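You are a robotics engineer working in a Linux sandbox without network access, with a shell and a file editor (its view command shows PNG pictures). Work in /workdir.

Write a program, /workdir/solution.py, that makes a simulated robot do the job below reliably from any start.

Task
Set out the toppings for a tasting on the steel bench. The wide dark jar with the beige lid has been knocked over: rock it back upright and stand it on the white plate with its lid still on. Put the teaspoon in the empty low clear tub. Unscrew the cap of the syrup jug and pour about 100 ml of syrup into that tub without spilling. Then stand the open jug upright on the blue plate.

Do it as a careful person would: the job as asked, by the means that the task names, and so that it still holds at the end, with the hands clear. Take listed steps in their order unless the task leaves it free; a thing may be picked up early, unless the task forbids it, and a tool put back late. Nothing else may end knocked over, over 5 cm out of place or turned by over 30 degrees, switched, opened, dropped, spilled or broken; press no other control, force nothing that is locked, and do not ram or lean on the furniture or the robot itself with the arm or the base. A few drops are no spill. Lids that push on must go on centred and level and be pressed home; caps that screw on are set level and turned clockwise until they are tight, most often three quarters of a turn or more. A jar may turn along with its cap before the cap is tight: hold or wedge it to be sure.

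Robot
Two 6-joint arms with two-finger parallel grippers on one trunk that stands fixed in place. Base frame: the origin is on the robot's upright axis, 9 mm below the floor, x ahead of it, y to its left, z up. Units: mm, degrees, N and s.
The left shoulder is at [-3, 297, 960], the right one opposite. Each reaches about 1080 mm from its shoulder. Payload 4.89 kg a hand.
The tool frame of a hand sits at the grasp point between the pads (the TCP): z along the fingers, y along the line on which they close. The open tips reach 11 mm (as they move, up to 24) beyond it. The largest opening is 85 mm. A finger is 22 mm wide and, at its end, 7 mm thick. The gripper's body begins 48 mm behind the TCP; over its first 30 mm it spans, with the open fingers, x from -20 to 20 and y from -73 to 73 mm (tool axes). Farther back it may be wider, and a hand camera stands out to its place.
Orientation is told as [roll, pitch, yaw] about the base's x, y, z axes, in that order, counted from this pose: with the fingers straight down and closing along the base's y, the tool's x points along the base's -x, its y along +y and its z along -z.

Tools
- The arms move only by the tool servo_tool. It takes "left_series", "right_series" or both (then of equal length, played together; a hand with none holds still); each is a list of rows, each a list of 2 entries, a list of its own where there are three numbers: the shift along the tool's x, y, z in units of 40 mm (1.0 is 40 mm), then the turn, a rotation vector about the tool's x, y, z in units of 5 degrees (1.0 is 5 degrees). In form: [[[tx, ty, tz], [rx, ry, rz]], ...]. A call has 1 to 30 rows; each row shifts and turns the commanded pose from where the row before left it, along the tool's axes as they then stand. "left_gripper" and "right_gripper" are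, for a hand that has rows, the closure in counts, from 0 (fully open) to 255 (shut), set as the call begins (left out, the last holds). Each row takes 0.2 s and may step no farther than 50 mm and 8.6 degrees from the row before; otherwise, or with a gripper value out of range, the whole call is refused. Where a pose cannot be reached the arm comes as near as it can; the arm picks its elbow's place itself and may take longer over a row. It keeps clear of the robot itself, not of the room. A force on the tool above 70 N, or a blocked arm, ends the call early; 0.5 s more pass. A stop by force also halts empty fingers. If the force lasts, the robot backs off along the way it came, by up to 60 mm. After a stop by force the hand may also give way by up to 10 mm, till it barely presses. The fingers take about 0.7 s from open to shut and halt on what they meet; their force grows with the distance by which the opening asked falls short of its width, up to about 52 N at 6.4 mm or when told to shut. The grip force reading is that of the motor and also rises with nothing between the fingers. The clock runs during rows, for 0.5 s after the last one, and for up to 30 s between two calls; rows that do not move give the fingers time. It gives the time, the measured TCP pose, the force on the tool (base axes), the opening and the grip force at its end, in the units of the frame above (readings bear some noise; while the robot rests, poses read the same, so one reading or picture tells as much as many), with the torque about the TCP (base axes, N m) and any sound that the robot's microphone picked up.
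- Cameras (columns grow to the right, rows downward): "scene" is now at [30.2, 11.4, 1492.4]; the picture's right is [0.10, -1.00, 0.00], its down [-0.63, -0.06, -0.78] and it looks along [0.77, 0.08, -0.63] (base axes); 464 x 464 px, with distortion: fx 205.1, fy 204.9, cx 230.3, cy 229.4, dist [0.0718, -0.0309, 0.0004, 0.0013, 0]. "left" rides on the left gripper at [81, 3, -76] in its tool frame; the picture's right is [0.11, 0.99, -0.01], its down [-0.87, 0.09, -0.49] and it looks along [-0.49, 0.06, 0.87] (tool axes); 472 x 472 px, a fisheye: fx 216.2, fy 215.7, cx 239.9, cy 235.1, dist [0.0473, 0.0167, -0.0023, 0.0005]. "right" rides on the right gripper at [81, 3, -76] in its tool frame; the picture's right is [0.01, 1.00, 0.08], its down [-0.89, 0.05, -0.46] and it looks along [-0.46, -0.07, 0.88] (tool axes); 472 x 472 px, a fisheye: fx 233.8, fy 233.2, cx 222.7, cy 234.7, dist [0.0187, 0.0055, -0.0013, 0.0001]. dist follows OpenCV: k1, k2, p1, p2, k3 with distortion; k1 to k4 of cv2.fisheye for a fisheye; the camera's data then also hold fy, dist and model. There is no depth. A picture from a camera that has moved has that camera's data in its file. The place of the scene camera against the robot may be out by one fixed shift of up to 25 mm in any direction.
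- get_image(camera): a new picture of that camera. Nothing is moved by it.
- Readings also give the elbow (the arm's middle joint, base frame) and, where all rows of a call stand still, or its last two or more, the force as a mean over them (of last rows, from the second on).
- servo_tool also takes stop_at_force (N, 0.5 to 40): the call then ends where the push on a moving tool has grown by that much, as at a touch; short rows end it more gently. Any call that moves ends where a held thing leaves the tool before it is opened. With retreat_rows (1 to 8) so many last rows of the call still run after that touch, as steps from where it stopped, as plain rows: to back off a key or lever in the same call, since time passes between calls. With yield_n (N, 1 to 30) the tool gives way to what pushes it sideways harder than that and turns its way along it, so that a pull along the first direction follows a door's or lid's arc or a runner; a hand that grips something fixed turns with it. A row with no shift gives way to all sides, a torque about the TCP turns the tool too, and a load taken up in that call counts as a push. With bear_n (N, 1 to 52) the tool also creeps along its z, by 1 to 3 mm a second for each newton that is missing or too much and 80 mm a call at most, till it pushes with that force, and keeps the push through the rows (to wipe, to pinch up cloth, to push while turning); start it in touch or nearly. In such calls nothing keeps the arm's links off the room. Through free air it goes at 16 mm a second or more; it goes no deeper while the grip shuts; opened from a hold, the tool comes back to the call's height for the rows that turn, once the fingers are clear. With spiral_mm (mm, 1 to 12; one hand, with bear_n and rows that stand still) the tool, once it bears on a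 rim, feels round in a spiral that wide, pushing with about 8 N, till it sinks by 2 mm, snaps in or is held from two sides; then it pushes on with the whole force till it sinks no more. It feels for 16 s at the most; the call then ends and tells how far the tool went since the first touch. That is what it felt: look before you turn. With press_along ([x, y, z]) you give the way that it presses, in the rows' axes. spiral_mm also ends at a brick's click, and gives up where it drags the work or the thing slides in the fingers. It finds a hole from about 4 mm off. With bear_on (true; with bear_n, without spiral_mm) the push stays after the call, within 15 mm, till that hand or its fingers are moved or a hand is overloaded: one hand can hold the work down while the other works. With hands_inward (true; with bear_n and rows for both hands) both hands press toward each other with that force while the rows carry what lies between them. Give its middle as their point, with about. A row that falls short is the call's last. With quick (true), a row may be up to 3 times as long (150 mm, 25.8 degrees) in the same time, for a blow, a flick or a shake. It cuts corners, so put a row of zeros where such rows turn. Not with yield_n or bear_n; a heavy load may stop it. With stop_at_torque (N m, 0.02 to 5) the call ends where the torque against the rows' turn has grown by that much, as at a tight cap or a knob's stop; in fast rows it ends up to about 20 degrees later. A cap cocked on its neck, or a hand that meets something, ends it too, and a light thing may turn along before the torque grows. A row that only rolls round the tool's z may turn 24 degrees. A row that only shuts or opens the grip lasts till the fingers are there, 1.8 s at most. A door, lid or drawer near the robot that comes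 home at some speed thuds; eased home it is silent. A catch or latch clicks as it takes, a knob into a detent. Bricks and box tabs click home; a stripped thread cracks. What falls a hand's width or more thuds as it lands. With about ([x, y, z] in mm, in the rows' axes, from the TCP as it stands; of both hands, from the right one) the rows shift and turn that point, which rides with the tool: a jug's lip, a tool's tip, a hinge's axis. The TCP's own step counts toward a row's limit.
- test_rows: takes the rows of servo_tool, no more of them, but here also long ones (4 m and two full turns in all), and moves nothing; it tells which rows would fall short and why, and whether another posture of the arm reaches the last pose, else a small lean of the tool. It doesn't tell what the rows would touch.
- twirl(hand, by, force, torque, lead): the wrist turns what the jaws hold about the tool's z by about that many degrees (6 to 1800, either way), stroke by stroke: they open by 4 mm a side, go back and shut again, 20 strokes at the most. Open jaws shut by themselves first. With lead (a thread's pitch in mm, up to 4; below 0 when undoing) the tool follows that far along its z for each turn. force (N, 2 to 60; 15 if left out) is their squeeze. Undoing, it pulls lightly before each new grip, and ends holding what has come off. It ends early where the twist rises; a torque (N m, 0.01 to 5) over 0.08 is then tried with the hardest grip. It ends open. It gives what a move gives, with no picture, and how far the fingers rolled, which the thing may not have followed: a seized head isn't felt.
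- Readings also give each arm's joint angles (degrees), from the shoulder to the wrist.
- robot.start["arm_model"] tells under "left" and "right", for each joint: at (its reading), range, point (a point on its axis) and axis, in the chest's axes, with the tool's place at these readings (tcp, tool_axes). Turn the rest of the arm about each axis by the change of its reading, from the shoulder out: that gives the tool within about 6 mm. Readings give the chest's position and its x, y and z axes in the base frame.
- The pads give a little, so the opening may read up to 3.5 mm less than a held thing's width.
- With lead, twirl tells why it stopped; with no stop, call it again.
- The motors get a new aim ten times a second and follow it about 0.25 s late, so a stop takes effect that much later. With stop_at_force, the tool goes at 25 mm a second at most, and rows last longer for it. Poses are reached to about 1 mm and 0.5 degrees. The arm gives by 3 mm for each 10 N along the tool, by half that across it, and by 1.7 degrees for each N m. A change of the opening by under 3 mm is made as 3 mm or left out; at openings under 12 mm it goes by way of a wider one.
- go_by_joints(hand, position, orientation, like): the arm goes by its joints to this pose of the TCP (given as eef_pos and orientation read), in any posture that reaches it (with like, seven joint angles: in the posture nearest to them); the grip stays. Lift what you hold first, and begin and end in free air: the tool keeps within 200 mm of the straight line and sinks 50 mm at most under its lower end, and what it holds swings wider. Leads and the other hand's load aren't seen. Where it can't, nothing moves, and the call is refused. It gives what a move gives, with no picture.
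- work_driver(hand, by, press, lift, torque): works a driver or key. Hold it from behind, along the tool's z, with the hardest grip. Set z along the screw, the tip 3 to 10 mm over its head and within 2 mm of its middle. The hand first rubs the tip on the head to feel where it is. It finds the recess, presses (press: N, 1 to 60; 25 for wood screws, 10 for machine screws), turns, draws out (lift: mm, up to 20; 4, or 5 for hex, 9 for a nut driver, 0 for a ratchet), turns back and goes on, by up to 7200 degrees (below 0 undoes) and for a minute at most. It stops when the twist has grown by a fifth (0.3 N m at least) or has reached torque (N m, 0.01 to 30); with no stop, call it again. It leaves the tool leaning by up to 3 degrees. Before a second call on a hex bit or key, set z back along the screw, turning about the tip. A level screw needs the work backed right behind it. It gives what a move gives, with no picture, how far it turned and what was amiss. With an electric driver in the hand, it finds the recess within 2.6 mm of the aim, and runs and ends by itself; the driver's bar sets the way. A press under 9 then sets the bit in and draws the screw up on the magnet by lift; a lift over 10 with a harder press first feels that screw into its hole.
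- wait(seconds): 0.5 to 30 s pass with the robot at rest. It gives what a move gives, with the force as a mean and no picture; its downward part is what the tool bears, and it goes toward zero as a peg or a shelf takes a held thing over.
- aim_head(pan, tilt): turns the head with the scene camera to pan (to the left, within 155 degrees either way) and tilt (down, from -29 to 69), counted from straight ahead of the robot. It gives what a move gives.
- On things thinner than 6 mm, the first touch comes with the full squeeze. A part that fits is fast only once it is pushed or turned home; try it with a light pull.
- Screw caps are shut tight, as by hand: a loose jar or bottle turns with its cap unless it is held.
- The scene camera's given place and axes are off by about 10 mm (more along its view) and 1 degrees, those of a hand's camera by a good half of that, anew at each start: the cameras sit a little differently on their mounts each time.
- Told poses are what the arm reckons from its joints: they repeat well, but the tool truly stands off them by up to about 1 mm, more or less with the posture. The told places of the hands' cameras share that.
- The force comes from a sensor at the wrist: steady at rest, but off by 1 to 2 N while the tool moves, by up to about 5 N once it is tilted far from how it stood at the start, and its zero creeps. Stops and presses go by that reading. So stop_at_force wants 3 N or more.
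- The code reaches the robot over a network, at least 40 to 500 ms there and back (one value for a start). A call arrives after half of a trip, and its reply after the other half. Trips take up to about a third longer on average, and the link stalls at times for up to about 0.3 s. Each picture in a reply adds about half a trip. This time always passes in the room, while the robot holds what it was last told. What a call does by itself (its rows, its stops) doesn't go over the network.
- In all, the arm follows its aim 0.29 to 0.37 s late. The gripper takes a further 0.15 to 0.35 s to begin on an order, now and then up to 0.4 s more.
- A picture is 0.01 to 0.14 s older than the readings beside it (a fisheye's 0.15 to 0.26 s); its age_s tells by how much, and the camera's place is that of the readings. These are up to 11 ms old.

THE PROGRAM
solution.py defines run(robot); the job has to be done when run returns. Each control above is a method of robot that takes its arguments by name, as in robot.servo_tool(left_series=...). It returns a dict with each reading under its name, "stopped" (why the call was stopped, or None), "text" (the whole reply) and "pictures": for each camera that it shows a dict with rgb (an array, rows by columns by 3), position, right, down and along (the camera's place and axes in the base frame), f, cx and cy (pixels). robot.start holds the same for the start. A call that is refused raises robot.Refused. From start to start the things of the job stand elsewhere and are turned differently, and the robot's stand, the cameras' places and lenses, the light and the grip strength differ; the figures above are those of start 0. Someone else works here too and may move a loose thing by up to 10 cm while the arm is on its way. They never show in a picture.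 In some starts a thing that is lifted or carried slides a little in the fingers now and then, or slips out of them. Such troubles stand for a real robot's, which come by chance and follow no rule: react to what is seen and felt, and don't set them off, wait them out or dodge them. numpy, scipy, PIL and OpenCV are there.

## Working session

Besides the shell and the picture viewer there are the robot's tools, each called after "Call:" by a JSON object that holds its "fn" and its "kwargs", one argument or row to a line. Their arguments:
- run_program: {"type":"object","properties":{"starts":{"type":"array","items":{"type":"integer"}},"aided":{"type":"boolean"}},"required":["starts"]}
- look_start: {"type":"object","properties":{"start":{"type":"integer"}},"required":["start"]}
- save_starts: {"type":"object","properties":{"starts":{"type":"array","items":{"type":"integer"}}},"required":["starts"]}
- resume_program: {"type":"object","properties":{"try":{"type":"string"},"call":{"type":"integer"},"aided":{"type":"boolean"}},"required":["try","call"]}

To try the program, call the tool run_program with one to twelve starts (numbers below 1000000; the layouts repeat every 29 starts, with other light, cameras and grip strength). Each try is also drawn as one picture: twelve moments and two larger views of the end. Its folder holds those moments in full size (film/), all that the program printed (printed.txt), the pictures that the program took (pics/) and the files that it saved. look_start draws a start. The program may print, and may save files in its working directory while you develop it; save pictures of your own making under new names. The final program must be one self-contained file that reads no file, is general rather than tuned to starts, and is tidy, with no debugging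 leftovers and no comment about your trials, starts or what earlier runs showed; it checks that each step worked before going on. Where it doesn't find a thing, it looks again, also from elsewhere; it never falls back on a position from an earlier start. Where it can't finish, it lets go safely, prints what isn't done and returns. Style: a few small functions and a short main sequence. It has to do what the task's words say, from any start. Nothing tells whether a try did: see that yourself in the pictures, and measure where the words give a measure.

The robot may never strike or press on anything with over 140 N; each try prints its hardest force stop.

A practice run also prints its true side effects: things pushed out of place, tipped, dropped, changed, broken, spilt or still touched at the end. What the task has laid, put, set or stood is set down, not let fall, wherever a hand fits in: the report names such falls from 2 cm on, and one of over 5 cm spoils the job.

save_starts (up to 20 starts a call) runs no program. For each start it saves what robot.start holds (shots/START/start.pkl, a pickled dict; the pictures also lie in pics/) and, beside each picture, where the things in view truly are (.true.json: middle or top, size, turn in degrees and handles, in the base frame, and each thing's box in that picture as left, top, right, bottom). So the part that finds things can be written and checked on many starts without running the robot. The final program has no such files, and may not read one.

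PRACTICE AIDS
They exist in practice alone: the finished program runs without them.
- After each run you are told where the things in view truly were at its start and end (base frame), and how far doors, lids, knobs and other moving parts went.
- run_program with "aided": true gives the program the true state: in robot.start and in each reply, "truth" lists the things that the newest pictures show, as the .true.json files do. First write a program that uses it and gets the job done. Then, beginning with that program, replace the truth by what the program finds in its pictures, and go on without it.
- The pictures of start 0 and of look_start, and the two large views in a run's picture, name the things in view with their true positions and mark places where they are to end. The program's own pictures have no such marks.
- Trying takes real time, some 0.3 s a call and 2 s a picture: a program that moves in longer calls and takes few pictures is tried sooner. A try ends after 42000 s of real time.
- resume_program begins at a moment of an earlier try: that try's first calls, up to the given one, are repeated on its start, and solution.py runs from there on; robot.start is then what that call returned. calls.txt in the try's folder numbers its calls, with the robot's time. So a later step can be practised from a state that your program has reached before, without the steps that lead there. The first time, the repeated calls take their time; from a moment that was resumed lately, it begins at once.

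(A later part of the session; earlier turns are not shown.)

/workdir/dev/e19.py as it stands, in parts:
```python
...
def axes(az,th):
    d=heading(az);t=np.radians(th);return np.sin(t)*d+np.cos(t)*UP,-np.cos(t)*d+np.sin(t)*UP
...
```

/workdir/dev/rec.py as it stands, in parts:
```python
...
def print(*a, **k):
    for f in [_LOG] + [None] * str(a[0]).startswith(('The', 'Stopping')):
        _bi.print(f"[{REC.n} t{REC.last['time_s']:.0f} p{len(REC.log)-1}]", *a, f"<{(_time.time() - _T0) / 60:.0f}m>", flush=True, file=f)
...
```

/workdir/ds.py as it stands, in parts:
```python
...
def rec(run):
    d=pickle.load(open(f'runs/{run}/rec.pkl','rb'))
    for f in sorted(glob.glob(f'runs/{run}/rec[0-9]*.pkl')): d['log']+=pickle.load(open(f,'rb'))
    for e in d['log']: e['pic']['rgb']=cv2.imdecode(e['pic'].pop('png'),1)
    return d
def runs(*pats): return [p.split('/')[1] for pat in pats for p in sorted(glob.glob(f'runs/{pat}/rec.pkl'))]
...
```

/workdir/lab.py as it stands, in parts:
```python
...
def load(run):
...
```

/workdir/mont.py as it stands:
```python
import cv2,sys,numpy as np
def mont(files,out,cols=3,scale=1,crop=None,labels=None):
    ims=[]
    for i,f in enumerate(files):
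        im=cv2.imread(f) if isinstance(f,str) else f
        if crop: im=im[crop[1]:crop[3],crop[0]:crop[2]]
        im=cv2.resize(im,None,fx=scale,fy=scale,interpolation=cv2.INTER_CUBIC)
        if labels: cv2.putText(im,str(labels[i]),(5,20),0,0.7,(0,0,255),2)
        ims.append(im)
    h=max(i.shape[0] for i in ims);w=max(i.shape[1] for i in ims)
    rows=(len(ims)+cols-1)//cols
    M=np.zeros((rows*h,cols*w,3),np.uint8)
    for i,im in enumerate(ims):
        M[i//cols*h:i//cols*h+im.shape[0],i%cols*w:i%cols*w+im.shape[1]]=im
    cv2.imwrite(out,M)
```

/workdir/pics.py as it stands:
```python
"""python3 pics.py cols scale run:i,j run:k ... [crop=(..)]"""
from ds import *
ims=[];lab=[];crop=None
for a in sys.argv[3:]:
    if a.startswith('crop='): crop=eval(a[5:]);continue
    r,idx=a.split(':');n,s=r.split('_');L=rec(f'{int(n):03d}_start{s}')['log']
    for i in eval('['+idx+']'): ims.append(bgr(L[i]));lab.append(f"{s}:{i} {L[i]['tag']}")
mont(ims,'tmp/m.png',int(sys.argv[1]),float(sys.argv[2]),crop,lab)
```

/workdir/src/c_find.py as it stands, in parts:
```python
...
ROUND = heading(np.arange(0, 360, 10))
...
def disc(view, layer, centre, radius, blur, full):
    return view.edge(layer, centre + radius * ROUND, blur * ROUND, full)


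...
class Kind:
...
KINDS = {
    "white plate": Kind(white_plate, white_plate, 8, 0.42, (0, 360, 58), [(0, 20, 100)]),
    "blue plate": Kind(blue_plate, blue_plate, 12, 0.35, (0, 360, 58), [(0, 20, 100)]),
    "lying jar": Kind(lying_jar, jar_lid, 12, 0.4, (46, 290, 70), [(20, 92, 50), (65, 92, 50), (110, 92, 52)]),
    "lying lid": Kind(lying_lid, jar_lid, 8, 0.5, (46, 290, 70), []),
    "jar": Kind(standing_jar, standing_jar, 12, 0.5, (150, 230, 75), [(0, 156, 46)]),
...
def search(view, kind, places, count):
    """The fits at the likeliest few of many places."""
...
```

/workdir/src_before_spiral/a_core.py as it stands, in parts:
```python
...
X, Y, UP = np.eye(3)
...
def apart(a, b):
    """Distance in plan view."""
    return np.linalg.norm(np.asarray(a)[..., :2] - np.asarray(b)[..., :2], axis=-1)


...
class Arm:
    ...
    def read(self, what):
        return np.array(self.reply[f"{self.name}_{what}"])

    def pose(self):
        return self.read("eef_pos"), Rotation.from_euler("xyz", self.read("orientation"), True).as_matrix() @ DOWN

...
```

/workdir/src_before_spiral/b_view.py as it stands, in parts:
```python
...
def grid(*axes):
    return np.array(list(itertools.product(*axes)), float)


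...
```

View /workdir/tmp/m.png

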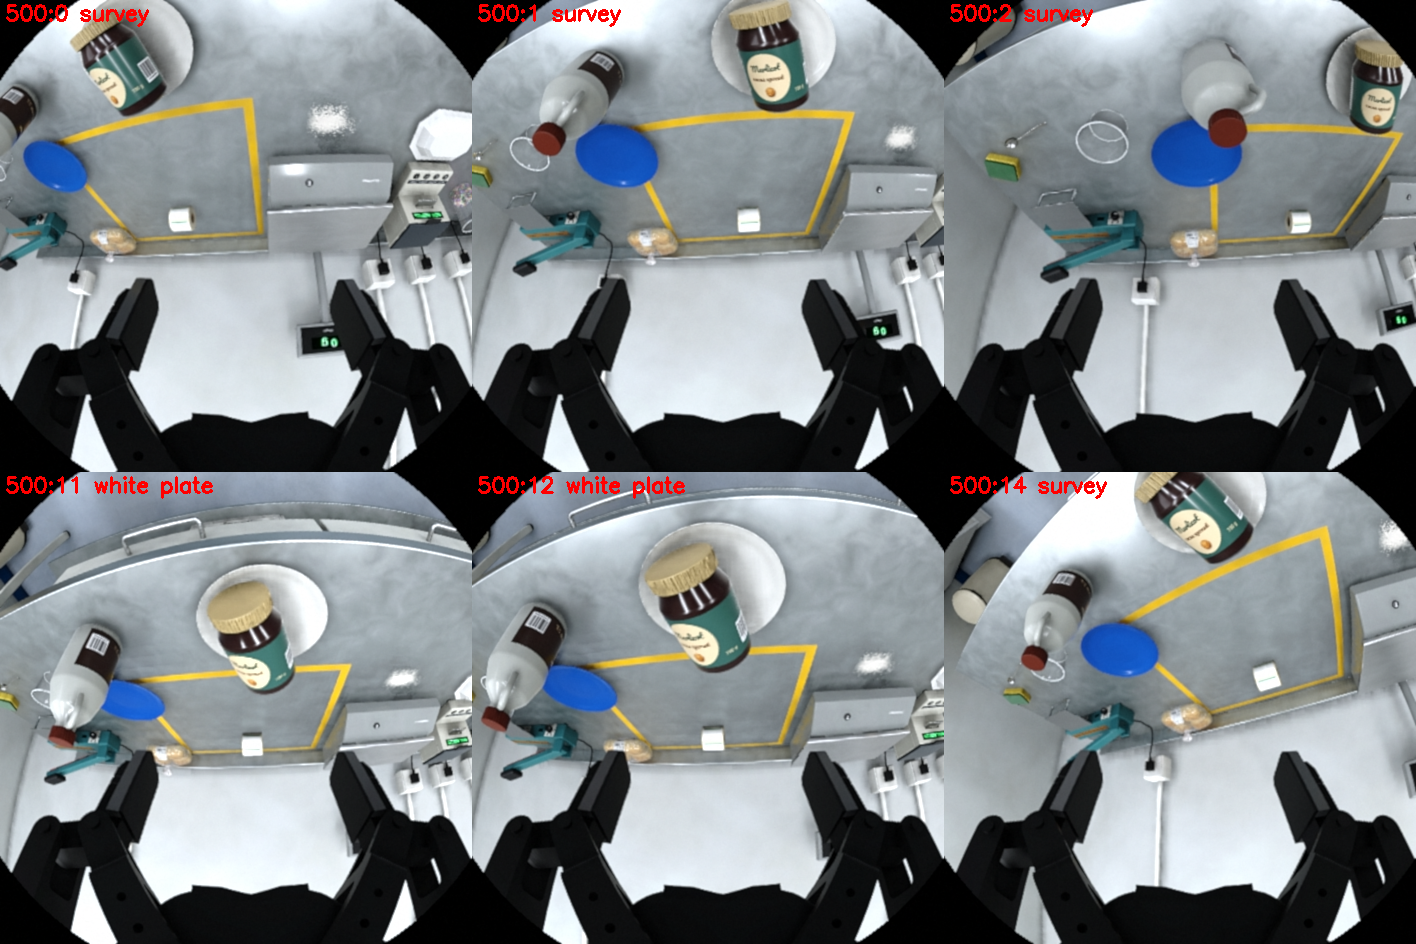

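```bash
cd /workdir && cat ds.py | head -40; cat > tmp/wp2.py <<'EOF'
exec(open('lab.py').read())
def mask(v):
    pale=cv2.erode(np.uint8((v.grey>4.2)&(np.hypot(v.red,v.yellow)<.25)),np.ones((3,3)))>0
    v.veil=np.where(pale,0,np.nan).astype(np.float32)
def white2(view, at, ahead, blur):
    g,b=view.grey+view.veil,view.blue+view.veil
    face = view.read(g, at + 15 * UP + 80 * ROUND)
    uneven = np.nan_to_num(abs(face - np.roll(face, 3, -1)),nan=.1).clip(max=.3).mean(-1)
    lighter = disc(view, g, at + 19 * UP, 100, blur, 0.2)
    warmer = disc(view, b, at + 19 * UP, 100, blur, -0.05)
    return np.maximum(lighter, (lighter + 2 * warmer) / 3) - uneven
K=[KINDS['white plate'],Kind(white2,white2,8,.5,(0,360,58),[])]
R={}
for run in runs("062*","060*","052*"):
    V,T=load(run)
    for i,v in enumerate(V):
        if v.tag not in('white plate','target white plate'): continue
        mask(v)
        P=v.T.get('plates',{}); 
        at=max(P.values(),key=lambda p:p[1]) if P else None
        if at is not None and apart(at,T['white'][0])>150: at=None
        z=T['z0'];c=v.eye+v.axes[2]*(z-v.eye[2])/v.axes[2][2]
        if v.tag[0]=='t': c=np.r_[at[:2],z]
        row=[]
        for kind in K:
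            F=search(v,kind,c+grid(range(-140,141,4),range(-140,141,4),[0]),3)
            row+=[max([s for s,p,_ in F if at is not None and apart(p,at)<=14],default=0),max([s for s,p,_ in F if at is None or apart(p,at)>14],default=0)]
        near=at is not None and abs(at-c)[:2].max()<140
        R.setdefault((v.tag,near),[]).append(row)
        if min(row[0],row[2])<.5 and near or max(row[1],row[3])>.27: print(run,i,v.tag,near,np.round(row,2).tolist(),flush=True)
for k,r in R.items(): print(k,len(r));print(np.percentile(r,[0,5,10,50,90,100],axis=0).T.round(2))
EOF
timeout 550 python3 -c "exec(open('tmp/wp2.py').read())"
```

```text
import pickle,glob,cv2,numpy as np,sys,time
from mont import mont
np.set_printoptions(precision=2,suppress=True,linewidth=170)
def rec(run):
    d=pickle.load(open(f'runs/{run}/rec.pkl','rb'))
    for f in sorted(glob.glob(f'runs/{run}/rec[0-9]*.pkl')): d['log']+=pickle.load(open(f,'rb'))
    for e in d['log']: e['pic']['rgb']=cv2.imdecode(e['pic'].pop('png'),1)
    return d
def runs(*pats): return [p.split('/')[1] for pat in pats for p in sorted(glob.glob(f'runs/{pat}/rec.pkl'))]
def bgr(e): return np.ascontiguousarray(e['pic']['rgb'][...,::-1])
if __name__=='__main__':
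    ims=[];lab=[]
    for r in runs(sys.argv[1]):
        L=rec(r)['log']
        sel=sys.argv[2]
        idx=[i for i,e in enumerate(L) if e['tag']==sel] if sel.replace(' ','').replace('_','').isalpha() else eval(sel)
        for i in idx: ims.append(bgr(L[i]));lab.append(f"{r[9:]}:{i} {L[i]['tag']}")
    mont(ims,'tmp/m.png',int(sys.argv[3]),float(sys.argv[4]),eval(sys.argv[5]) if len(sys.argv)>5 else None,lab)
062_start239 9 white plate False [0.0, 0.28, 0.0, 0.21]
062_start239 10 white plate False [0.0, 0.28, 0.0, 0.09]
062_start239 11 white plate False [0.0, 0.27, 0.0, 0.15]
062_start239 24 target white plate True [0.44999998807907104, 0.18000000715255737, 0.46000000834465027, 0.029999999329447746]
062_start239 25 white plate False [0.0, 0.49, 0.0, 0.16]
062_start297 17 white plate False [0.0, 0.31, 0.0, 0.18]
062_start297 22 white plate False [0.0, 0.28, 0.0, 0.09]
062_start297 56 target white plate True [0.49000000953674316, 0.25999999046325684, 0.44999998807907104, 0.05999999865889549]
062_start297 57 white plate False [0.0, 0.32, 0.0, 0.06]
062_start442 8 white plate False [0.0, 0.28, 0.0, 0.16]
062_start442 11 white plate False [0.0, 0.32, 0.0, 0.09]
062_start442 12 white plate False [0.0, 0.27, 0.0, 0.05]
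062_start442 19 white plate False [0.0, 0.32, 0.0, 0.0]
062_start442 23 target white plate True [0.49000000953674316, 0.20000000298023224, 0.4300000071525574, 0.029999999329447746]
062_start442 24 white plate False [0.0, 0.44, 0.0, 0.04]
062_start500 7 white plate False [0.0, 0.29, 0.0, 0.19]
062_start500 10 white plate False [0.0, 0.28, 0.0, 0.08]
062_start500 18 white plate False [0.0, 0.3, 0.0, 0.17]
062_start65 14 white plate False [0.0, 0.3, 0.0, 0.12]
062_start65 17 target white plate True [0.5699999928474426, 0.20000000298023224, 0.4699999988079071, 0.029999999329447746]
062_start65 18 white plate False [0.0, 0.45, 0.0, 0.22]
060_start207 7 white plate False [0.0, 0.34, 0.0, 0.33]
060_start207 11 white plate False [0.0, 0.34, 0.0, 0.33]
060_start207 14 white plate False [0.0, 0.34, 0.0, 0.32]
060_start207 17 target white plate True [0.3799999952316284, 0.2199999988079071, 0.38999998569488525, 0.029999999329447746]
060_start207 18 white plate False [0.0, 0.43, 0.0, 0.36]
060_start239 9 white plate False [0.0, 0.28, 0.0, 0.2]
060_start239 10 white plate False [0.0, 0.28, 0.0, 0.09]
060_start239 11 white plate False [0.0, 0.27, 0.0, 0.15]
060_start239 12 white plate False [0.0, 0.3, 0.0, 0.19]
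060_start239 21 white plate False [0.0, 0.31, 0.0, 0.06]
060_start239 30 white plate False [0.0, 0.28, 0.0, 0.2]
060_start239 31 white plate False [0.0, 0.27, 0.0, 0.09]
060_start239 36 white plate False [0.0, 0.28, 0.0, 0.15]
060_start239 37 white plate False [0.0, 0.35, 0.0, 0.15]
060_start239 40 white plate False [0.0, 0.27, 0.0, 0.13]
060_start239 42 white plate False [0.0, 0.3, 0.0, 0.18]
060_start239 48 white plate False [0.0, 0.29, 0.0, 0.16]
060_start239 51 white plate False [0.0, 0.29, 0.0, 0.08]
060_start239 52 white plate False [0.0, 0.42, 0.0, 0.13]
060_start239 53 white plate False [0.0, 0.29, 0.0, 0.12]
060_start239 54 white plate False [0.0, 0.31, 0.0, 0.1]
060_start241 7 white plate False [0.0, 0.35, 0.0, 0.28]
060_start241 11 white plate False [0.0, 0.35, 0.0, 0.28]
060_start241 14 white plate False [0.0, 0.36, 0.0, 0.27]
060_start241 17 target white plate True [0.3799999952316284, 0.1899999976158142, 0.4300000071525574, 0.009999999776482582]
060_start241 18 white plate False [0.0, 0.5, 0.0, 0.25]
060_start243 7 white plate False [0.0, 0.43, 0.0, 0.28]
060_start243 11 white plate False [0.0, 0.43, 0.0, 0.29]
060_start243 15 white plate False [0.0, 0.32, 0.0, 0.22]
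060_start243 18 white plate False [0.0, 0.33, 0.0, 0.23]
060_start243 21 target white plate True [0.38999998569488525, 0.20999999344348907, 0.38999998569488525, 0.019999999552965164]
060_start243 22 white plate False [0.0, 0.85, 0.0, 0.25]
060_start246 7 white plate False [0.0, 0.36, 0.0, 0.34]
060_start246 11 white plate False [0.0, 0.37, 0.0, 0.34]
060_start246 14 white plate False [0.0, 0.36, 0.0, 0.35]
060_start246 17 target white plate True [0.5099999904632568, 0.2199999988079071, 0.44999998807907104, 0.019999999552965164]
060_start246 18 white plate False [0.0, 0.35, 0.0, 0.34]
060_start247 14 white plate False [0.0, 0.27, 0.0, 0.14]
060_start247 17 target white plate True [0.5, 0.12999999523162842, 0.4699999988079071, 0.05000000074505806]
060_start247 18 white plate False [0.0, 0.44, 0.0, 0.18]
060_start248 7 white plate False [0.0, 0.37, 0.0, 0.34]
060_start248 12 white plate False [0.0, 0.36, 0.0, 0.33]
060_start248 15 white plate False [0.0, 0.37, 0.0, 0.33]
060_start248 18 target white plate True [0.0, 0.24, 0.34, 0.1]
060_start248 19 white plate False [0.0, 0.49, 0.0, 0.24]
060_start254 7 white plate False [0.0, 0.28, 0.0, 0.08]
060_start254 11 white plate False [0.0, 0.28, 0.0, 0.08]
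060_start254 17 target white plate True [0.47999998927116394, 0.20000000298023224, 0.46000000834465027, 0.10999999940395355]
060_start254 18 white plate False [0.0, 0.48, 0.0, 0.09]
060_start255 7 white plate False [0.0, 0.37, 0.0, 0.22]
060_start255 11 white plate False [0.0, 0.37, 0.0, 0.23]
060_start255 14 white plate False [0.0, 0.36, 0.0, 0.23]
060_start255 18 white plate False [0.0, 0.47, 0.0, 0.24]
060_start256 7 white plate False [0.0, 0.31, 0.0, 0.11]
060_start256 11 white plate False [0.0, 0.32, 0.0, 0.31]
060_start256 15 white plate False [0.0, 0.41, 0.0, 0.17]
060_start256 18 white plate False [0.0, 0.43, 0.0, 0.15]
060_start256 21 target white plate True [0.25, 0.2199999988079071, 0.27000001072883606, 0.07000000029802322]
060_start256 22 white plate False [0.0, 0.81, 0.0, 0.19]
060_start257 7 white plate False [0.0, 0.36, 0.0, 0.23]
060_start257 11 white plate False [0.0, 0.35, 0.0, 0.23]
060_start257 18 target white plate True [0.30000001192092896, 0.14000000059604645, 0.3400000035762787, 0.009999999776482582]
060_start257 19 white plate False [0.0, 0.88, 0.0, 0.17]
052_start203 14 white plate False [0.0, 0.37, 0.0, 0.05]
052_start203 18 white plate False [0.0, 0.35, 0.0, 0.15]
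052_start203 21 target white plate True [0.47999998927116394, 0.20000000298023224, 0.47999998927116394, 0.15000000596046448]
052_start203 22 white plate False [0.0, 0.89, 0.0, 0.13]
052_start204 7 white plate False [0.0, 0.4, 0.0, 0.28]
052_start204 11 white plate False [0.0, 0.41, 0.0, 0.28]
052_start204 14 white plate False [0.0, 0.41, 0.0, 0.28]
052_start204 17 target white plate True [0.41999998688697815, 0.25999999046325684, 0.4000000059604645, 0.09000000357627869]
052_start204 18 white plate False [0.0, 0.52, 0.0, 0.3]
052_start207 7 white plate False [0.0, 0.34, 0.0, 0.33]
052_start207 11 white plate False [0.0, 0.35, 0.0, 0.33]
052_start207 14 white plate False [0.0, 0.34, 0.0, 0.32]
052_start207 17 target white plate True [0.3799999952316284, 0.1899999976158142, 0.4000000059604645, 0.029999999329447746]
052_start207 18 white plate False [0.0, 0.35, 0.0, 0.35]
052_start208 14 white plate False [0.0, 0.31, 0.0, 0.24]
052_start208 17 target white plate True [0.4699999988079071, 0.23000000417232513, 0.4699999988079071, 0.03999999910593033]
052_start208 18 white plate False [0.0, 0.39, 0.0, 0.21]
052_start209 7 white plate False [0.0, 0.31, 0.0, 0.19]
052_start209 11 white plate False [0.0, 0.32, 0.0, 0.22]
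052_start209 15 white plate False [0.0, 0.34, 0.0, 0.13]
052_start209 18 white plate False [0.0, 0.31, 0.0, 0.04]
052_start209 21 target white plate True [0.0, 0.17, 0.34, 0.01]
052_start209 22 white plate False [0.0, 0.82, 0.0, 0.17]
052_start210 9 white plate False [0.0, 0.29, 0.0, 0.07]
052_start210 11 white plate False [0.5699999928474426, 0.2800000011920929, 0.6800000071525574, 0.05999999865889549]
052_start210 18 white plate False [0.0, 0.33, 0.0, 0.05]
052_start210 20 white plate False [0.0, 0.29, 0.0, 0.08]
052_start210 26 white plate False [0.0, 0.27, 0.0, 0.08]
052_start210 35 white plate False [0.0, 0.54, 0.0, 0.13]
052_start210 38 target white plate True [0.0, 0.29, 0.0, 0.09]
052_start210 39 white plate False [0.0, 0.44, 0.0, 0.05]
052_start212 7 white plate False [0.0, 0.37, 0.0, 0.26]
052_start212 11 white plate False [0.0, 0.37, 0.0, 0.25]
052_start212 14 white plate False [0.0, 0.37, 0.0, 0.25]
052_start212 17 target white plate True [0.41999998688697815, 0.20000000298023224, 0.36000001430511475, 0.019999999552965164]
052_start212 18 white plate False [0.0, 0.44, 0.0, 0.26]
052_start213 7 white plate False [0.0, 0.37, 0.0, 0.31]
052_start213 11 white plate False [0.0, 0.37, 0.0, 0.33]
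052_start213 14 white plate False [0.0, 0.36, 0.0, 0.32]
052_start213 17 target white plate True [0.4300000071525574, 0.23999999463558197, 0.3700000047683716, 0.15000000596046448]
052_start213 18 white plate False [0.0, 0.49, 0.0, 0.28]
052_start221 7 white plate False [0.0, 0.35, 0.0, 0.27]
052_start221 11 white plate False [0.0, 0.36, 0.0, 0.27]
052_start221 18 white plate False [0.0, 0.31, 0.0, 0.16]
052_start221 21 target white plate True [0.4699999988079071, 0.2199999988079071, 0.4000000059604645, 0.09000000357627869]
052_start221 22 white plate False [0.0, 0.66, 0.0, 0.24]
052_start222 7 white plate False [0.0, 0.32, 0.0, 0.23]
052_start222 11 white plate False [0.0, 0.32, 0.0, 0.23]
052_start222 21 target white plate True [0.5299999713897705, 0.25, 0.4000000059604645, 0.029999999329447746]
052_start222 22 white plate False [0.0, 0.83, 0.0, 0.29]
('white plate', np.False_) 182
[[0.   0.   0.   0.   0.   0.97]
 [0.15 0.21 0.22 0.29 0.44 0.89]
 [0.   0.   0.   0.   0.   0.9 ]
 [0.   0.05 0.07 0.16 0.31 0.36]]
('target white plate', np.True_) 24
[[0.   0.   0.07 0.44 0.53 0.57]
 [0.13 0.14 0.17 0.21 0.26 0.29]
 [0.   0.28 0.34 0.4  0.47 0.53]
 [0.01 0.01 0.01 0.04 0.11 0.15]]
```

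```bash
cd /workdir && sed -i 's|c=v.eye+v.axes\[2\]\*(z-v.eye\[2\])/v.axes\[2\]\[2\]|a=v.pose[1][:,2];c=v.eye+a*(z-v.eye[2])/a[2]|; s|if min(row\[0\],row\[2\])<.5 and near or max(row\[1\],row\[3\])>.27|if v.tag[0]=="w" and (min(row[0],row[2])<.6 and near or max(row[1],row[3])>.3)|; s|np.round(row,2).tolist()|np.round(row,2)|; s|runs("062\*","060\*","052\*")|runs("062*","060*","052*","048*","047*")|' tmp/wp2.py && timeout 570 python3 -c "exec(open('tmp/wp2.py').read())"
```

```text
062_start239 7 white plate True [0.   0.44 0.   0.31]
062_start239 8 white plate True [0.   0.41 0.   0.32]
062_start239 12 white plate True [0.38 0.22 0.3  0.06]
062_start239 13 white plate True [0.   0.44 0.   0.32]
062_start239 17 white plate True [0.   0.43 0.   0.33]
062_start297 16 white plate False [0.   0.31 0.   0.17]
062_start297 17 white plate False [0.   0.31 0.   0.18]
062_start297 19 white plate False [0.   0.31 0.   0.19]
062_start297 21 white plate False [0.   0.3  0.   0.11]
062_start297 23 white plate True [0.58 0.16 0.65 0.08]
062_start297 24 white plate True [0.51 0.24 0.64 0.11]
062_start297 50 white plate True [0.51 0.22 0.59 0.12]
062_start297 53 white plate True [0.57 0.33 0.6  0.14]
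062_start442 11 white plate True [0.   0.38 0.   0.27]
062_start442 12 white plate True [0.46 0.17 0.3  0.13]
062_start442 16 white plate True [0.   0.43 0.   0.31]
062_start500 11 white plate True [0.55 0.17 0.71 0.12]
062_start500 12 white plate True [0.42 0.21 0.55 0.14]
062_start65 18 white plate True [0.62 0.44 0.69 0.13]
060_start207 18 white plate True [0.58 0.43 0.64 0.04]
060_start239 7 white plate True [0.   0.44 0.   0.31]
060_start239 8 white plate True [0.   0.41 0.   0.32]
060_start239 12 white plate True [0.36 0.21 0.3  0.14]
060_start239 13 white plate True [0.   0.44 0.   0.32]
060_start239 19 white plate True [0.   0.44 0.   0.31]
060_start239 21 white plate True [0.   0.41 0.   0.31]
060_start239 22 white plate True [0.   0.44 0.   0.34]
060_start239 28 white plate True [0.   0.44 0.   0.31]
060_start239 29 white plate True [0.   0.41 0.   0.32]
060_start239 35 white plate True [0.   0.45 0.   0.33]
060_start239 36 white plate True [0.   0.35 0.   0.24]
060_start239 37 white plate True [0.   0.39 0.   0.17]
060_start239 40 white plate True [0.   0.39 0.   0.19]
060_start239 41 white plate True [0.   0.36 0.   0.31]
060_start239 42 white plate True [0.   0.32 0.   0.18]
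060_start239 48 white plate True [0.   0.38 0.   0.32]
060_start239 49 white plate True [0.   0.38 0.   0.33]
060_start239 54 white plate False [0.   0.32 0.   0.13]
060_start239 56 white plate True [0.   0.36 0.   0.32]
060_start239 57 white plate True [0.35 0.22 0.31 0.14]
060_start239 58 white plate True [0.   0.39 0.   0.32]
060_start239 64 white plate True [0.   0.38 0.   0.32]
060_start239 72 white plate True [0.   0.37 0.   0.32]
060_start241 18 white plate True [0.59 0.15 0.67 0.1 ]
060_start243 22 white plate True [0.7  0.23 0.58 0.09]
060_start247 18 white plate True [0.64 0.43 0.65 0.05]
060_start248 19 white plate True [0.66 0.42 0.67 0.09]
060_start256 22 white plate True [0.71 0.21 0.6  0.11]
052_start203 14 white plate True [ 0.98  0.17  0.59 -0.  ]
052_start207 18 white plate True [0.57 0.45 0.63 0.03]
052_start210 11 white plate True [0.57 0.19 0.68 0.1 ]
052_start210 12 white plate True [0.5  0.21 0.54 0.1 ]
052_start210 32 white plate True [0.53 0.24 0.58 0.09]
052_start212 18 white plate True [0.57 0.26 0.67 0.11]
048_start181 28 white plate True [0.56 0.24 0.68 0.05]
048_start181 31 white plate True [0.64 0.4  0.68 0.13]
048_start188 18 white plate True [0.61 0.3  0.67 0.07]
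048_start198 15 white plate True [0.97 0.2  0.59 0.04]
048_start199 19 white plate True [0.71 0.16 0.56 0.07]
048_start202 18 white plate True [0.52 0.23 0.65 0.1 ]
047_start146 19 white plate True [0.63 0.54 0.69 0.12]
047_start149 18 white plate True [0.56 0.17 0.63 0.07]
047_start150 36 white plate True [0.67 0.42 0.63 0.17]
047_start151 9 white plate True [ 0.98  0.22  0.17 -0.04]
047_start151 13 white plate True [0.98 0.2  0.08 0.01]
047_start151 17 white plate True [0.98 0.23 0.07 0.07]
047_start151 20 white plate True [0.98 0.16 0.09 0.07]
047_start151 24 white plate True [ 0.71  0.2   0.02 -0.02]
047_start156 22 white plate True [0.66 0.16 0.51 0.08]
047_start157 18 white plate True [0.66 0.44 0.67 0.17]
047_start158 18 white plate True [0.62 0.44 0.67 0.11]
047_start160 18 white plate True [0.58 0.44 0.62 0.06]
047_start161 19 white plate True [0.58 0.44 0.64 0.06]
047_start162 22 white plate True [0.68 0.21 0.59 0.08]
('white plate', np.True_) 237
[[ 0.    0.    0.    0.96  0.98  0.99]
 [ 0.    0.11  0.13  0.2   0.41  0.54]
 [ 0.    0.    0.    0.81  0.97  0.98]
 [-0.04  0.03  0.04  0.09  0.22  0.34]]
('white plate', np.False_) 57
[[ 0.    0.    0.    0.    0.    0.  ]
 [ 0.1   0.12  0.13  0.22  0.28  0.32]
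 [ 0.    0.    0.    0.    0.    0.  ]
 [-0.02  0.05  0.06  0.11  0.17  0.2 ]]
('target white plate', np.True_) 47
[[ 0.    0.    0.    0.45  0.54  0.57]
 [ 0.13  0.17  0.18  0.22  0.27  0.35]
 [ 0.    0.26  0.29  0.4   0.5   0.54]
 [-0.02 -0.    0.01  0.04  0.12  0.16]]
```

```bash
cd /workdir && cat > tmp/wp2.py <<'EOF'
exec(open('lab.py').read())
def mask(v):
    v.L={}
    for t in (.45,9):
        pale=cv2.erode(np.uint8((v.grey>4.2)&(np.hypot(v.red,v.yellow)<t)),np.ones((3,3)))>0
        veil=np.where(pale,0,np.nan).astype(np.float32);v.L[t]=v.grey+veil,v.blue+veil
def mk(t):
  def white2(view, at, ahead, blur):
    g,b=view.L[t]
    face = view.read(g, at + 15 * UP + 80 * ROUND)
    uneven = np.nan_to_num(abs(face - np.roll(face, 3, -1)),nan=.1).clip(max=.3).mean(-1)
    lighter = disc(view, g, at + 19 * UP, 100, blur, 0.2)
    warmer = disc(view, b, at + 19 * UP, 100, blur, -0.05)
    return np.maximum(lighter, (lighter + 2 * warmer) / 3) - uneven
  return white2
def white3(view, at, ahead, blur):
    face = view.read(view.grey, at + 15 * UP + 80 * ROUND)
    uneven = np.fmin(abs(face - np.roll(face, 3, -1)), .25).mean(-1)
    lighter = disc(view, view.grey, at + 19 * UP, 100, blur, 0.2)
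    warmer = disc(view, view.blue, at + 19 * UP, 100, blur, -0.05)
    return np.maximum(lighter, (lighter + 2 * warmer) / 3) - uneven
K=[KINDS['white plate']]+[Kind(f,f,8,.5,(0,360,58),[]) for f in (mk(.45),mk(9),white3)]
R={}
for run in runs(*sys.argv[1:]):
    if run.endswith(('239','442')): continue
    V,T=load(run)
    for i,v in enumerate(V):
        if v.tag not in('white plate','target white plate'): continue
        mask(v)
        P=v.T.get('plates',{}); 
        at=max(P.values(),key=lambda p:p[1]) if P else None
        if at is not None and apart(at,T['white'][0])>150: at=None
        z=T['z0'];a=v.pose[1][:,2];c=v.eye+a*(z-v.eye[2])/a[2]
        if v.tag[0]=='t': c=np.r_[at[:2],z]
        row=[]
        for kind in K:
            F=search(v,kind,c+grid(range(-140,141,4),range(-140,141,4),[0]),3)
            row+=[max([s for s,p,_ in F if at is not None and apart(p,at)<=14],default=0),max([s for s,p,_ in F if at is None or apart(p,at)>14],default=0)]
        near=at is not None and abs(at-c)[:2].max()<140
        R.setdefault((v.tag,near),[]).append(row)
        if v.tag[0]=="w" and (min(row[0::2])<.53 and near or max(row[3::2])>.3): print(run,i,v.tag,near,np.round(row,2),flush=True)
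for k,r in R.items(): print(k,len(r));print(np.percentile(r,[0,5,10,50,90,100],axis=0).T.round(2))
EOF
(timeout 570 python3 -c "exec(open('tmp/wp2.py').read())" "062*" "060*" "052*" > tmp/o1 & timeout 570 python3 -c "exec(open('tmp/wp2.py').read())" "048*" "047*" > tmp/o2; wait); cat tmp/o1 tmp/o2
```

```text
062_start297 16 white plate False [0.   0.31 0.   0.17 0.   0.31 0.   0.31]
062_start297 17 white plate False [0.   0.31 0.   0.18 0.   0.31 0.   0.31]
062_start297 19 white plate False [0.   0.31 0.   0.2  0.   0.22 0.   0.3 ]
062_start297 24 white plate True [0.51 0.24 0.56 0.13 0.52 0.15 0.54 0.19]
062_start297 50 white plate True [0.51 0.22 0.56 0.1  0.53 0.13 0.54 0.18]
062_start297 53 white plate True [0.57 0.33 0.61 0.25 0.54 0.24 0.53 0.3 ]
062_start500 12 white plate True [0.42 0.21 0.49 0.14 0.47 0.14 0.46 0.16]
062_start65 18 white plate True [0.62 0.44 0.67 0.28 0.66 0.28 0.56 0.39]
060_start207 18 white plate True [0.58 0.43 0.64 0.24 0.62 0.22 0.51 0.38]
060_start241 18 white plate True [0.59 0.15 0.67 0.1  0.68 0.1  0.53 0.12]
060_start248 19 white plate True [0.66 0.42 0.67 0.26 0.7  0.26 0.6  0.39]
052_start207 18 white plate True [0.57 0.45 0.64 0.24 0.64 0.22 0.51 0.4 ]
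052_start210 12 white plate True [0.5  0.21 0.52 0.08 0.49 0.17 0.5  0.2 ]
052_start210 32 white plate True [0.53 0.24 0.55 0.1  0.51 0.17 0.53 0.18]
052_start212 18 white plate True [0.57 0.26 0.67 0.24 0.64 0.12 0.52 0.19]
('white plate', np.False_) 27
[[ 0.    0.    0.    0.    0.    0.  ]
 [ 0.1   0.12  0.13  0.24  0.31  0.31]
 [ 0.    0.    0.    0.    0.    0.  ]
 [-0.    0.04  0.06  0.13  0.19  0.26]
 [ 0.    0.    0.    0.    0.    0.  ]
 [ 0.06  0.08  0.09  0.17  0.28  0.31]
 [ 0.    0.    0.    0.    0.    0.  ]
 [ 0.08  0.09  0.1   0.22  0.3   0.31]]
('white plate', np.True_) 98
[[0.42 0.55 0.58 0.97 0.98 0.98]
 [0.09 0.13 0.14 0.18 0.27 0.45]
 [0.49 0.58 0.61 0.88 0.97 0.98]
 [0.01 0.03 0.04 0.09 0.19 0.28]
 [0.47 0.54 0.63 0.9  0.97 0.98]
 [0.   0.04 0.04 0.1  0.18 0.28]
 [0.46 0.53 0.55 0.97 0.98 0.98]
 [0.05 0.08 0.09 0.14 0.23 0.4 ]]
('target white plate', np.True_) 22
[[0.   0.   0.02 0.42 0.53 0.57]
 [0.13 0.14 0.17 0.22 0.26 0.29]
 [0.   0.26 0.31 0.4  0.47 0.53]
 [0.01 0.01 0.01 0.05 0.11 0.15]
 [0.   0.27 0.31 0.4  0.48 0.53]
 [0.01 0.01 0.01 0.05 0.11 0.15]
 [0.   0.   0.02 0.37 0.46 0.54]
 [0.12 0.13 0.14 0.19 0.23 0.27]]
048_start181 31 white plate True [0.64 0.4  0.68 0.28 0.64 0.27 0.6  0.34]
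048_start196 18 white plate True [0.6  0.26 0.65 0.22 0.65 0.22 0.51 0.23]
048_start202 18 white plate True [0.52 0.23 0.65 0.29 0.64 0.27 0.46 0.16]
047_start146 19 white plate True [0.63 0.54 0.67 0.28 0.67 0.32 0.56 0.48]
047_start149 18 white plate True [0.56 0.17 0.63 0.28 0.65 0.26 0.49 0.13]
047_start150 36 white plate True [0.67 0.42 0.63 0.2  0.7  0.31 0.61 0.25]
047_start151 9 white plate True [ 0.98  0.22  0.17 -0.04  0.17 -0.04  0.97  0.16]
047_start151 13 white plate True [0.98 0.2  0.08 0.01 0.08 0.01 0.97 0.16]
047_start151 17 white plate True [0.98 0.23 0.07 0.07 0.07 0.07 0.98 0.18]
047_start151 20 white plate True [0.98 0.16 0.09 0.07 0.09 0.07 0.98 0.11]
047_start151 24 white plate True [ 0.71  0.2   0.02 -0.02  0.02 -0.02  0.66  0.18]
047_start156 22 white plate True [0.66 0.16 0.52 0.08 0.56 0.08 0.61 0.12]
047_start158 18 white plate True [0.62 0.44 0.67 0.26 0.67 0.26 0.56 0.38]
047_start160 18 white plate True [0.58 0.44 0.64 0.22 0.6  0.22 0.52 0.38]
047_start161 19 white plate True [0.58 0.44 0.66 0.25 0.67 0.29 0.51 0.38]
('white plate', np.True_) 105
[[ 0.52  0.61  0.64  0.97  0.98  0.99]
 [ 0.    0.    0.11  0.18  0.26  0.54]
 [ 0.02  0.52  0.62  0.86  0.97  0.98]
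 [-0.04  0.03  0.04  0.09  0.19  0.29]
 [ 0.02  0.57  0.61  0.89  0.97  0.98]
 [-0.04  0.04  0.05  0.09  0.16  0.32]
 [ 0.46  0.55  0.59  0.96  0.98  0.99]
 [ 0.    0.04  0.08  0.14  0.22  0.48]]
('target white plate', np.True_) 23
[[ 0.    0.    0.    0.45  0.55  0.57]
 [ 0.16  0.18  0.18  0.24  0.29  0.35]
 [ 0.23  0.26  0.26  0.4   0.52  0.54]
 [-0.02 -0.    0.02  0.06  0.13  0.16]
 [ 0.23  0.26  0.28  0.39  0.52  0.54]
 [-0.02 -0.    0.02  0.06  0.15  0.2 ]
 [ 0.    0.    0.    0.39  0.51  0.52]
 [ 0.13  0.16  0.16  0.21  0.27  0.33]]
('white plate', np.False_) 7
[[0.   0.   0.   0.   0.   0.  ]
 [0.11 0.11 0.11 0.22 0.23 0.24]
 [0.   0.   0.   0.   0.   0.  ]
 [0.1  0.1  0.1  0.13 0.17 0.19]
 [0.   0.   0.   0.   0.   0.  ]
 [0.1  0.11 0.11 0.19 0.22 0.23]
 [0.   0.   0.   0.   0.   0.  ]
 [0.1  0.1  0.1  0.2  0.23 0.23]]
```

```bash
cd /workdir && sed -i 's|for t in (.45,9):|for t in (3.4,3.7):|; s|(v.grey>4.2)&(np.hypot(v.red,v.yellow)<t)|(v.grey>t)\&(np.hypot(v.red,v.yellow)<.45)|; s|(mk(.45),mk(9),white3)|(mk(3.4),mk(3.7))|' tmp/wp2.py && (timeout 570 python3 -c "exec(open('tmp/wp2.py').read())" "062*" "060*" "052*" "040*" > tmp/o1 2>&1 & timeout 570 python3 -c "exec(open('tmp/wp2.py').read())" "048*" "047*" "041*" > tmp/o2 2>&1; wait); cat tmp/o1 tmp/o2; python3 pics.py 2 1 47_151:9,24
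```

```text
062_start297 24 white plate True [0.51 0.24 0.56 0.15 0.56 0.07]
062_start297 50 white plate True [0.51 0.22 0.56 0.13 0.56 0.12]
062_start500 12 white plate True [0.42 0.21 0.47 0.14 0.49 0.14]
060_start248 19 white plate True [0.66 0.42 0.61 0.37 0.67 0.34]
052_start204 18 white plate True [0.61 0.2  0.65 0.33 0.68 0.3 ]
052_start210 12 white plate True [0.5  0.21 0.52 0.13 0.52 0.1 ]
040_start13 18 white plate True [0.61 0.48 0.62 0.34 0.65 0.33]
040_start5 18 white plate True [0.65 0.21 0.59 0.34 0.6  0.33]
('white plate', np.False_) 27
[[0.   0.   0.   0.   0.   0.  ]
 [0.1  0.12 0.13 0.24 0.31 0.31]
 [0.   0.   0.   0.   0.   0.  ]
 [0.05 0.08 0.09 0.14 0.21 0.26]
 [0.   0.   0.   0.   0.   0.  ]
 [0.05 0.08 0.09 0.13 0.21 0.26]]
('white plate', np.True_) 153
[[ 0.42  0.57  0.61  0.97  0.98  0.99]
 [ 0.    0.12  0.13  0.18  0.26  0.48]
 [ 0.47  0.6   0.62  0.91  0.97  0.98]
 [ 0.    0.04  0.06  0.11  0.21  0.37]
 [ 0.49  0.62  0.64  0.91  0.97  0.98]
 [-0.01  0.03  0.05  0.1   0.2   0.34]]
('target white plate', np.True_) 33
[[0.   0.   0.   0.42 0.53 0.57]
 [0.05 0.13 0.14 0.21 0.26 0.3 ]
 [0.   0.22 0.26 0.39 0.47 0.5 ]
 [0.01 0.01 0.03 0.08 0.16 0.2 ]
 [0.   0.24 0.27 0.39 0.47 0.51]
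 [0.   0.01 0.02 0.07 0.15 0.19]]
048_start202 18 white plate True [0.52 0.23 0.58 0.15 0.61 0.32]
047_start146 19 white plate True [0.63 0.54 0.61 0.35 0.66 0.32]
047_start157 18 white plate True [0.66 0.44 0.62 0.31 0.64 0.17]
047_start158 18 white plate True [0.62 0.44 0.63 0.36 0.67 0.35]
047_start161 19 white plate True [0.58 0.44 0.62 0.3  0.64 0.3 ]
('white plate', np.True_) 125
[[0.52 0.61 0.65 0.97 0.98 0.99]
 [0.   0.02 0.11 0.19 0.26 0.54]
 [0.54 0.61 0.62 0.9  0.98 0.99]
 [0.   0.03 0.05 0.11 0.21 0.36]
 [0.54 0.62 0.65 0.89 0.98 0.99]
 [0.   0.03 0.04 0.09 0.17 0.35]]
('target white plate', np.True_) 27
[[0.   0.   0.   0.47 0.55 0.57]
 [0.16 0.18 0.18 0.23 0.29 0.35]
 [0.23 0.24 0.28 0.41 0.5  0.52]
 [0.03 0.04 0.05 0.1  0.16 0.2 ]
 [0.24 0.25 0.27 0.42 0.5  0.52]
 [0.02 0.03 0.03 0.09 0.15 0.21]]
('white plate', np.False_) 7
[[0.   0.   0.   0.   0.   0.  ]
 [0.11 0.11 0.11 0.22 0.23 0.24]
 [0.   0.   0.   0.   0.   0.  ]
 [0.07 0.08 0.08 0.13 0.2  0.21]
 [0.   0.   0.   0.   0.   0.  ]
 [0.07 0.08 0.09 0.13 0.2  0.21]]
```

View /workdir/tmp/m.png

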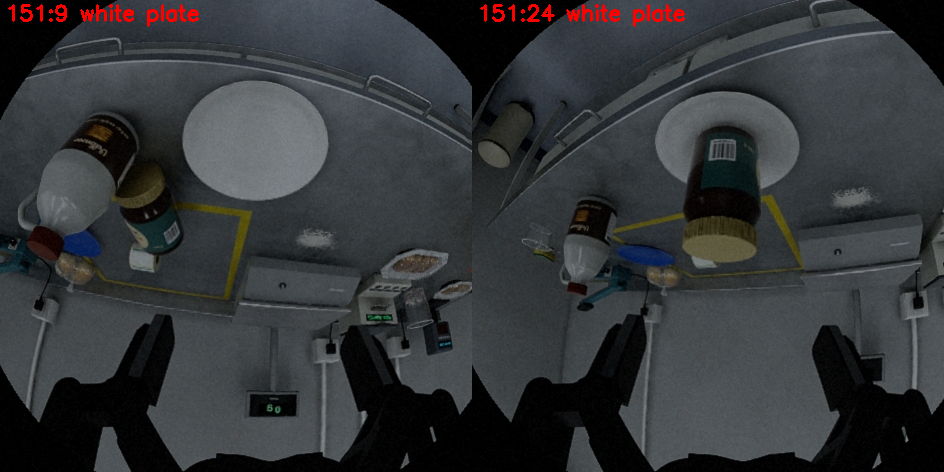

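```bash
cd /workdir && cat > tmp/bright.py <<'EOF'
from ds import *
out=[]
for r in runs("037*","040*","041*","047*","048*","052*","060*","062*"):
    d=rec(r)
    for cam in('left','right'):
        P=[np.percentile(e['pic']['rgb'][::4,::4].mean(-1),75) for e in d['log'] if e['cam']==cam]
        if P: out.append((np.median(P),min(P),max(P),np.percentile(d['start']['pictures'][cam]['rgb'].mean(-1),75),r,cam,len(P)))
out.sort()
for o in out[:14]+out[-4:]: print(np.round(o[:4]),*o[4:])
print(len(out),np.percentile([o[0] for o in out],[0,5,10,25,50,75,100]))
EOF
python3 -c "exec(open('tmp/bright.py').read())"
```

```text
[72. 59. 78. 74.] 047_start151 left 19
[127.  96. 159. 129.] 047_start151 right 50
[128. 118. 163. 125.] 062_start239 right 6
[128. 114. 147. 138.] 060_start255 left 14
[130. 112. 168. 140.] 040_start18 right 13
[135. 122. 162. 125.] 060_start239 right 21
[136. 112. 163. 134.] 048_start202 right 46
[136. 120. 163. 133.] 062_start239 left 21
[138. 114. 165. 142.] 048_start197 right 47
[138. 124. 155. 134.] 040_start18 left 19
[139. 119. 174. 144.] 060_start255 right 42
[139. 122. 160. 141.] 052_start203 left 21
[140. 103. 173. 143.] 048_start198 right 62
[140. 113. 160. 138.] 052_start222 right 57
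[188. 164. 212. 193.] 062_start500 left 17
[195. 152. 240. 190.] 048_start196 left 15
[199. 180. 234. 194.] 041_start2 right 49
[217. 166. 245. 180.] 047_start157 left 14
146 [ 72.   136.67 140.58 147.92 154.94 163.33 217.04]
```

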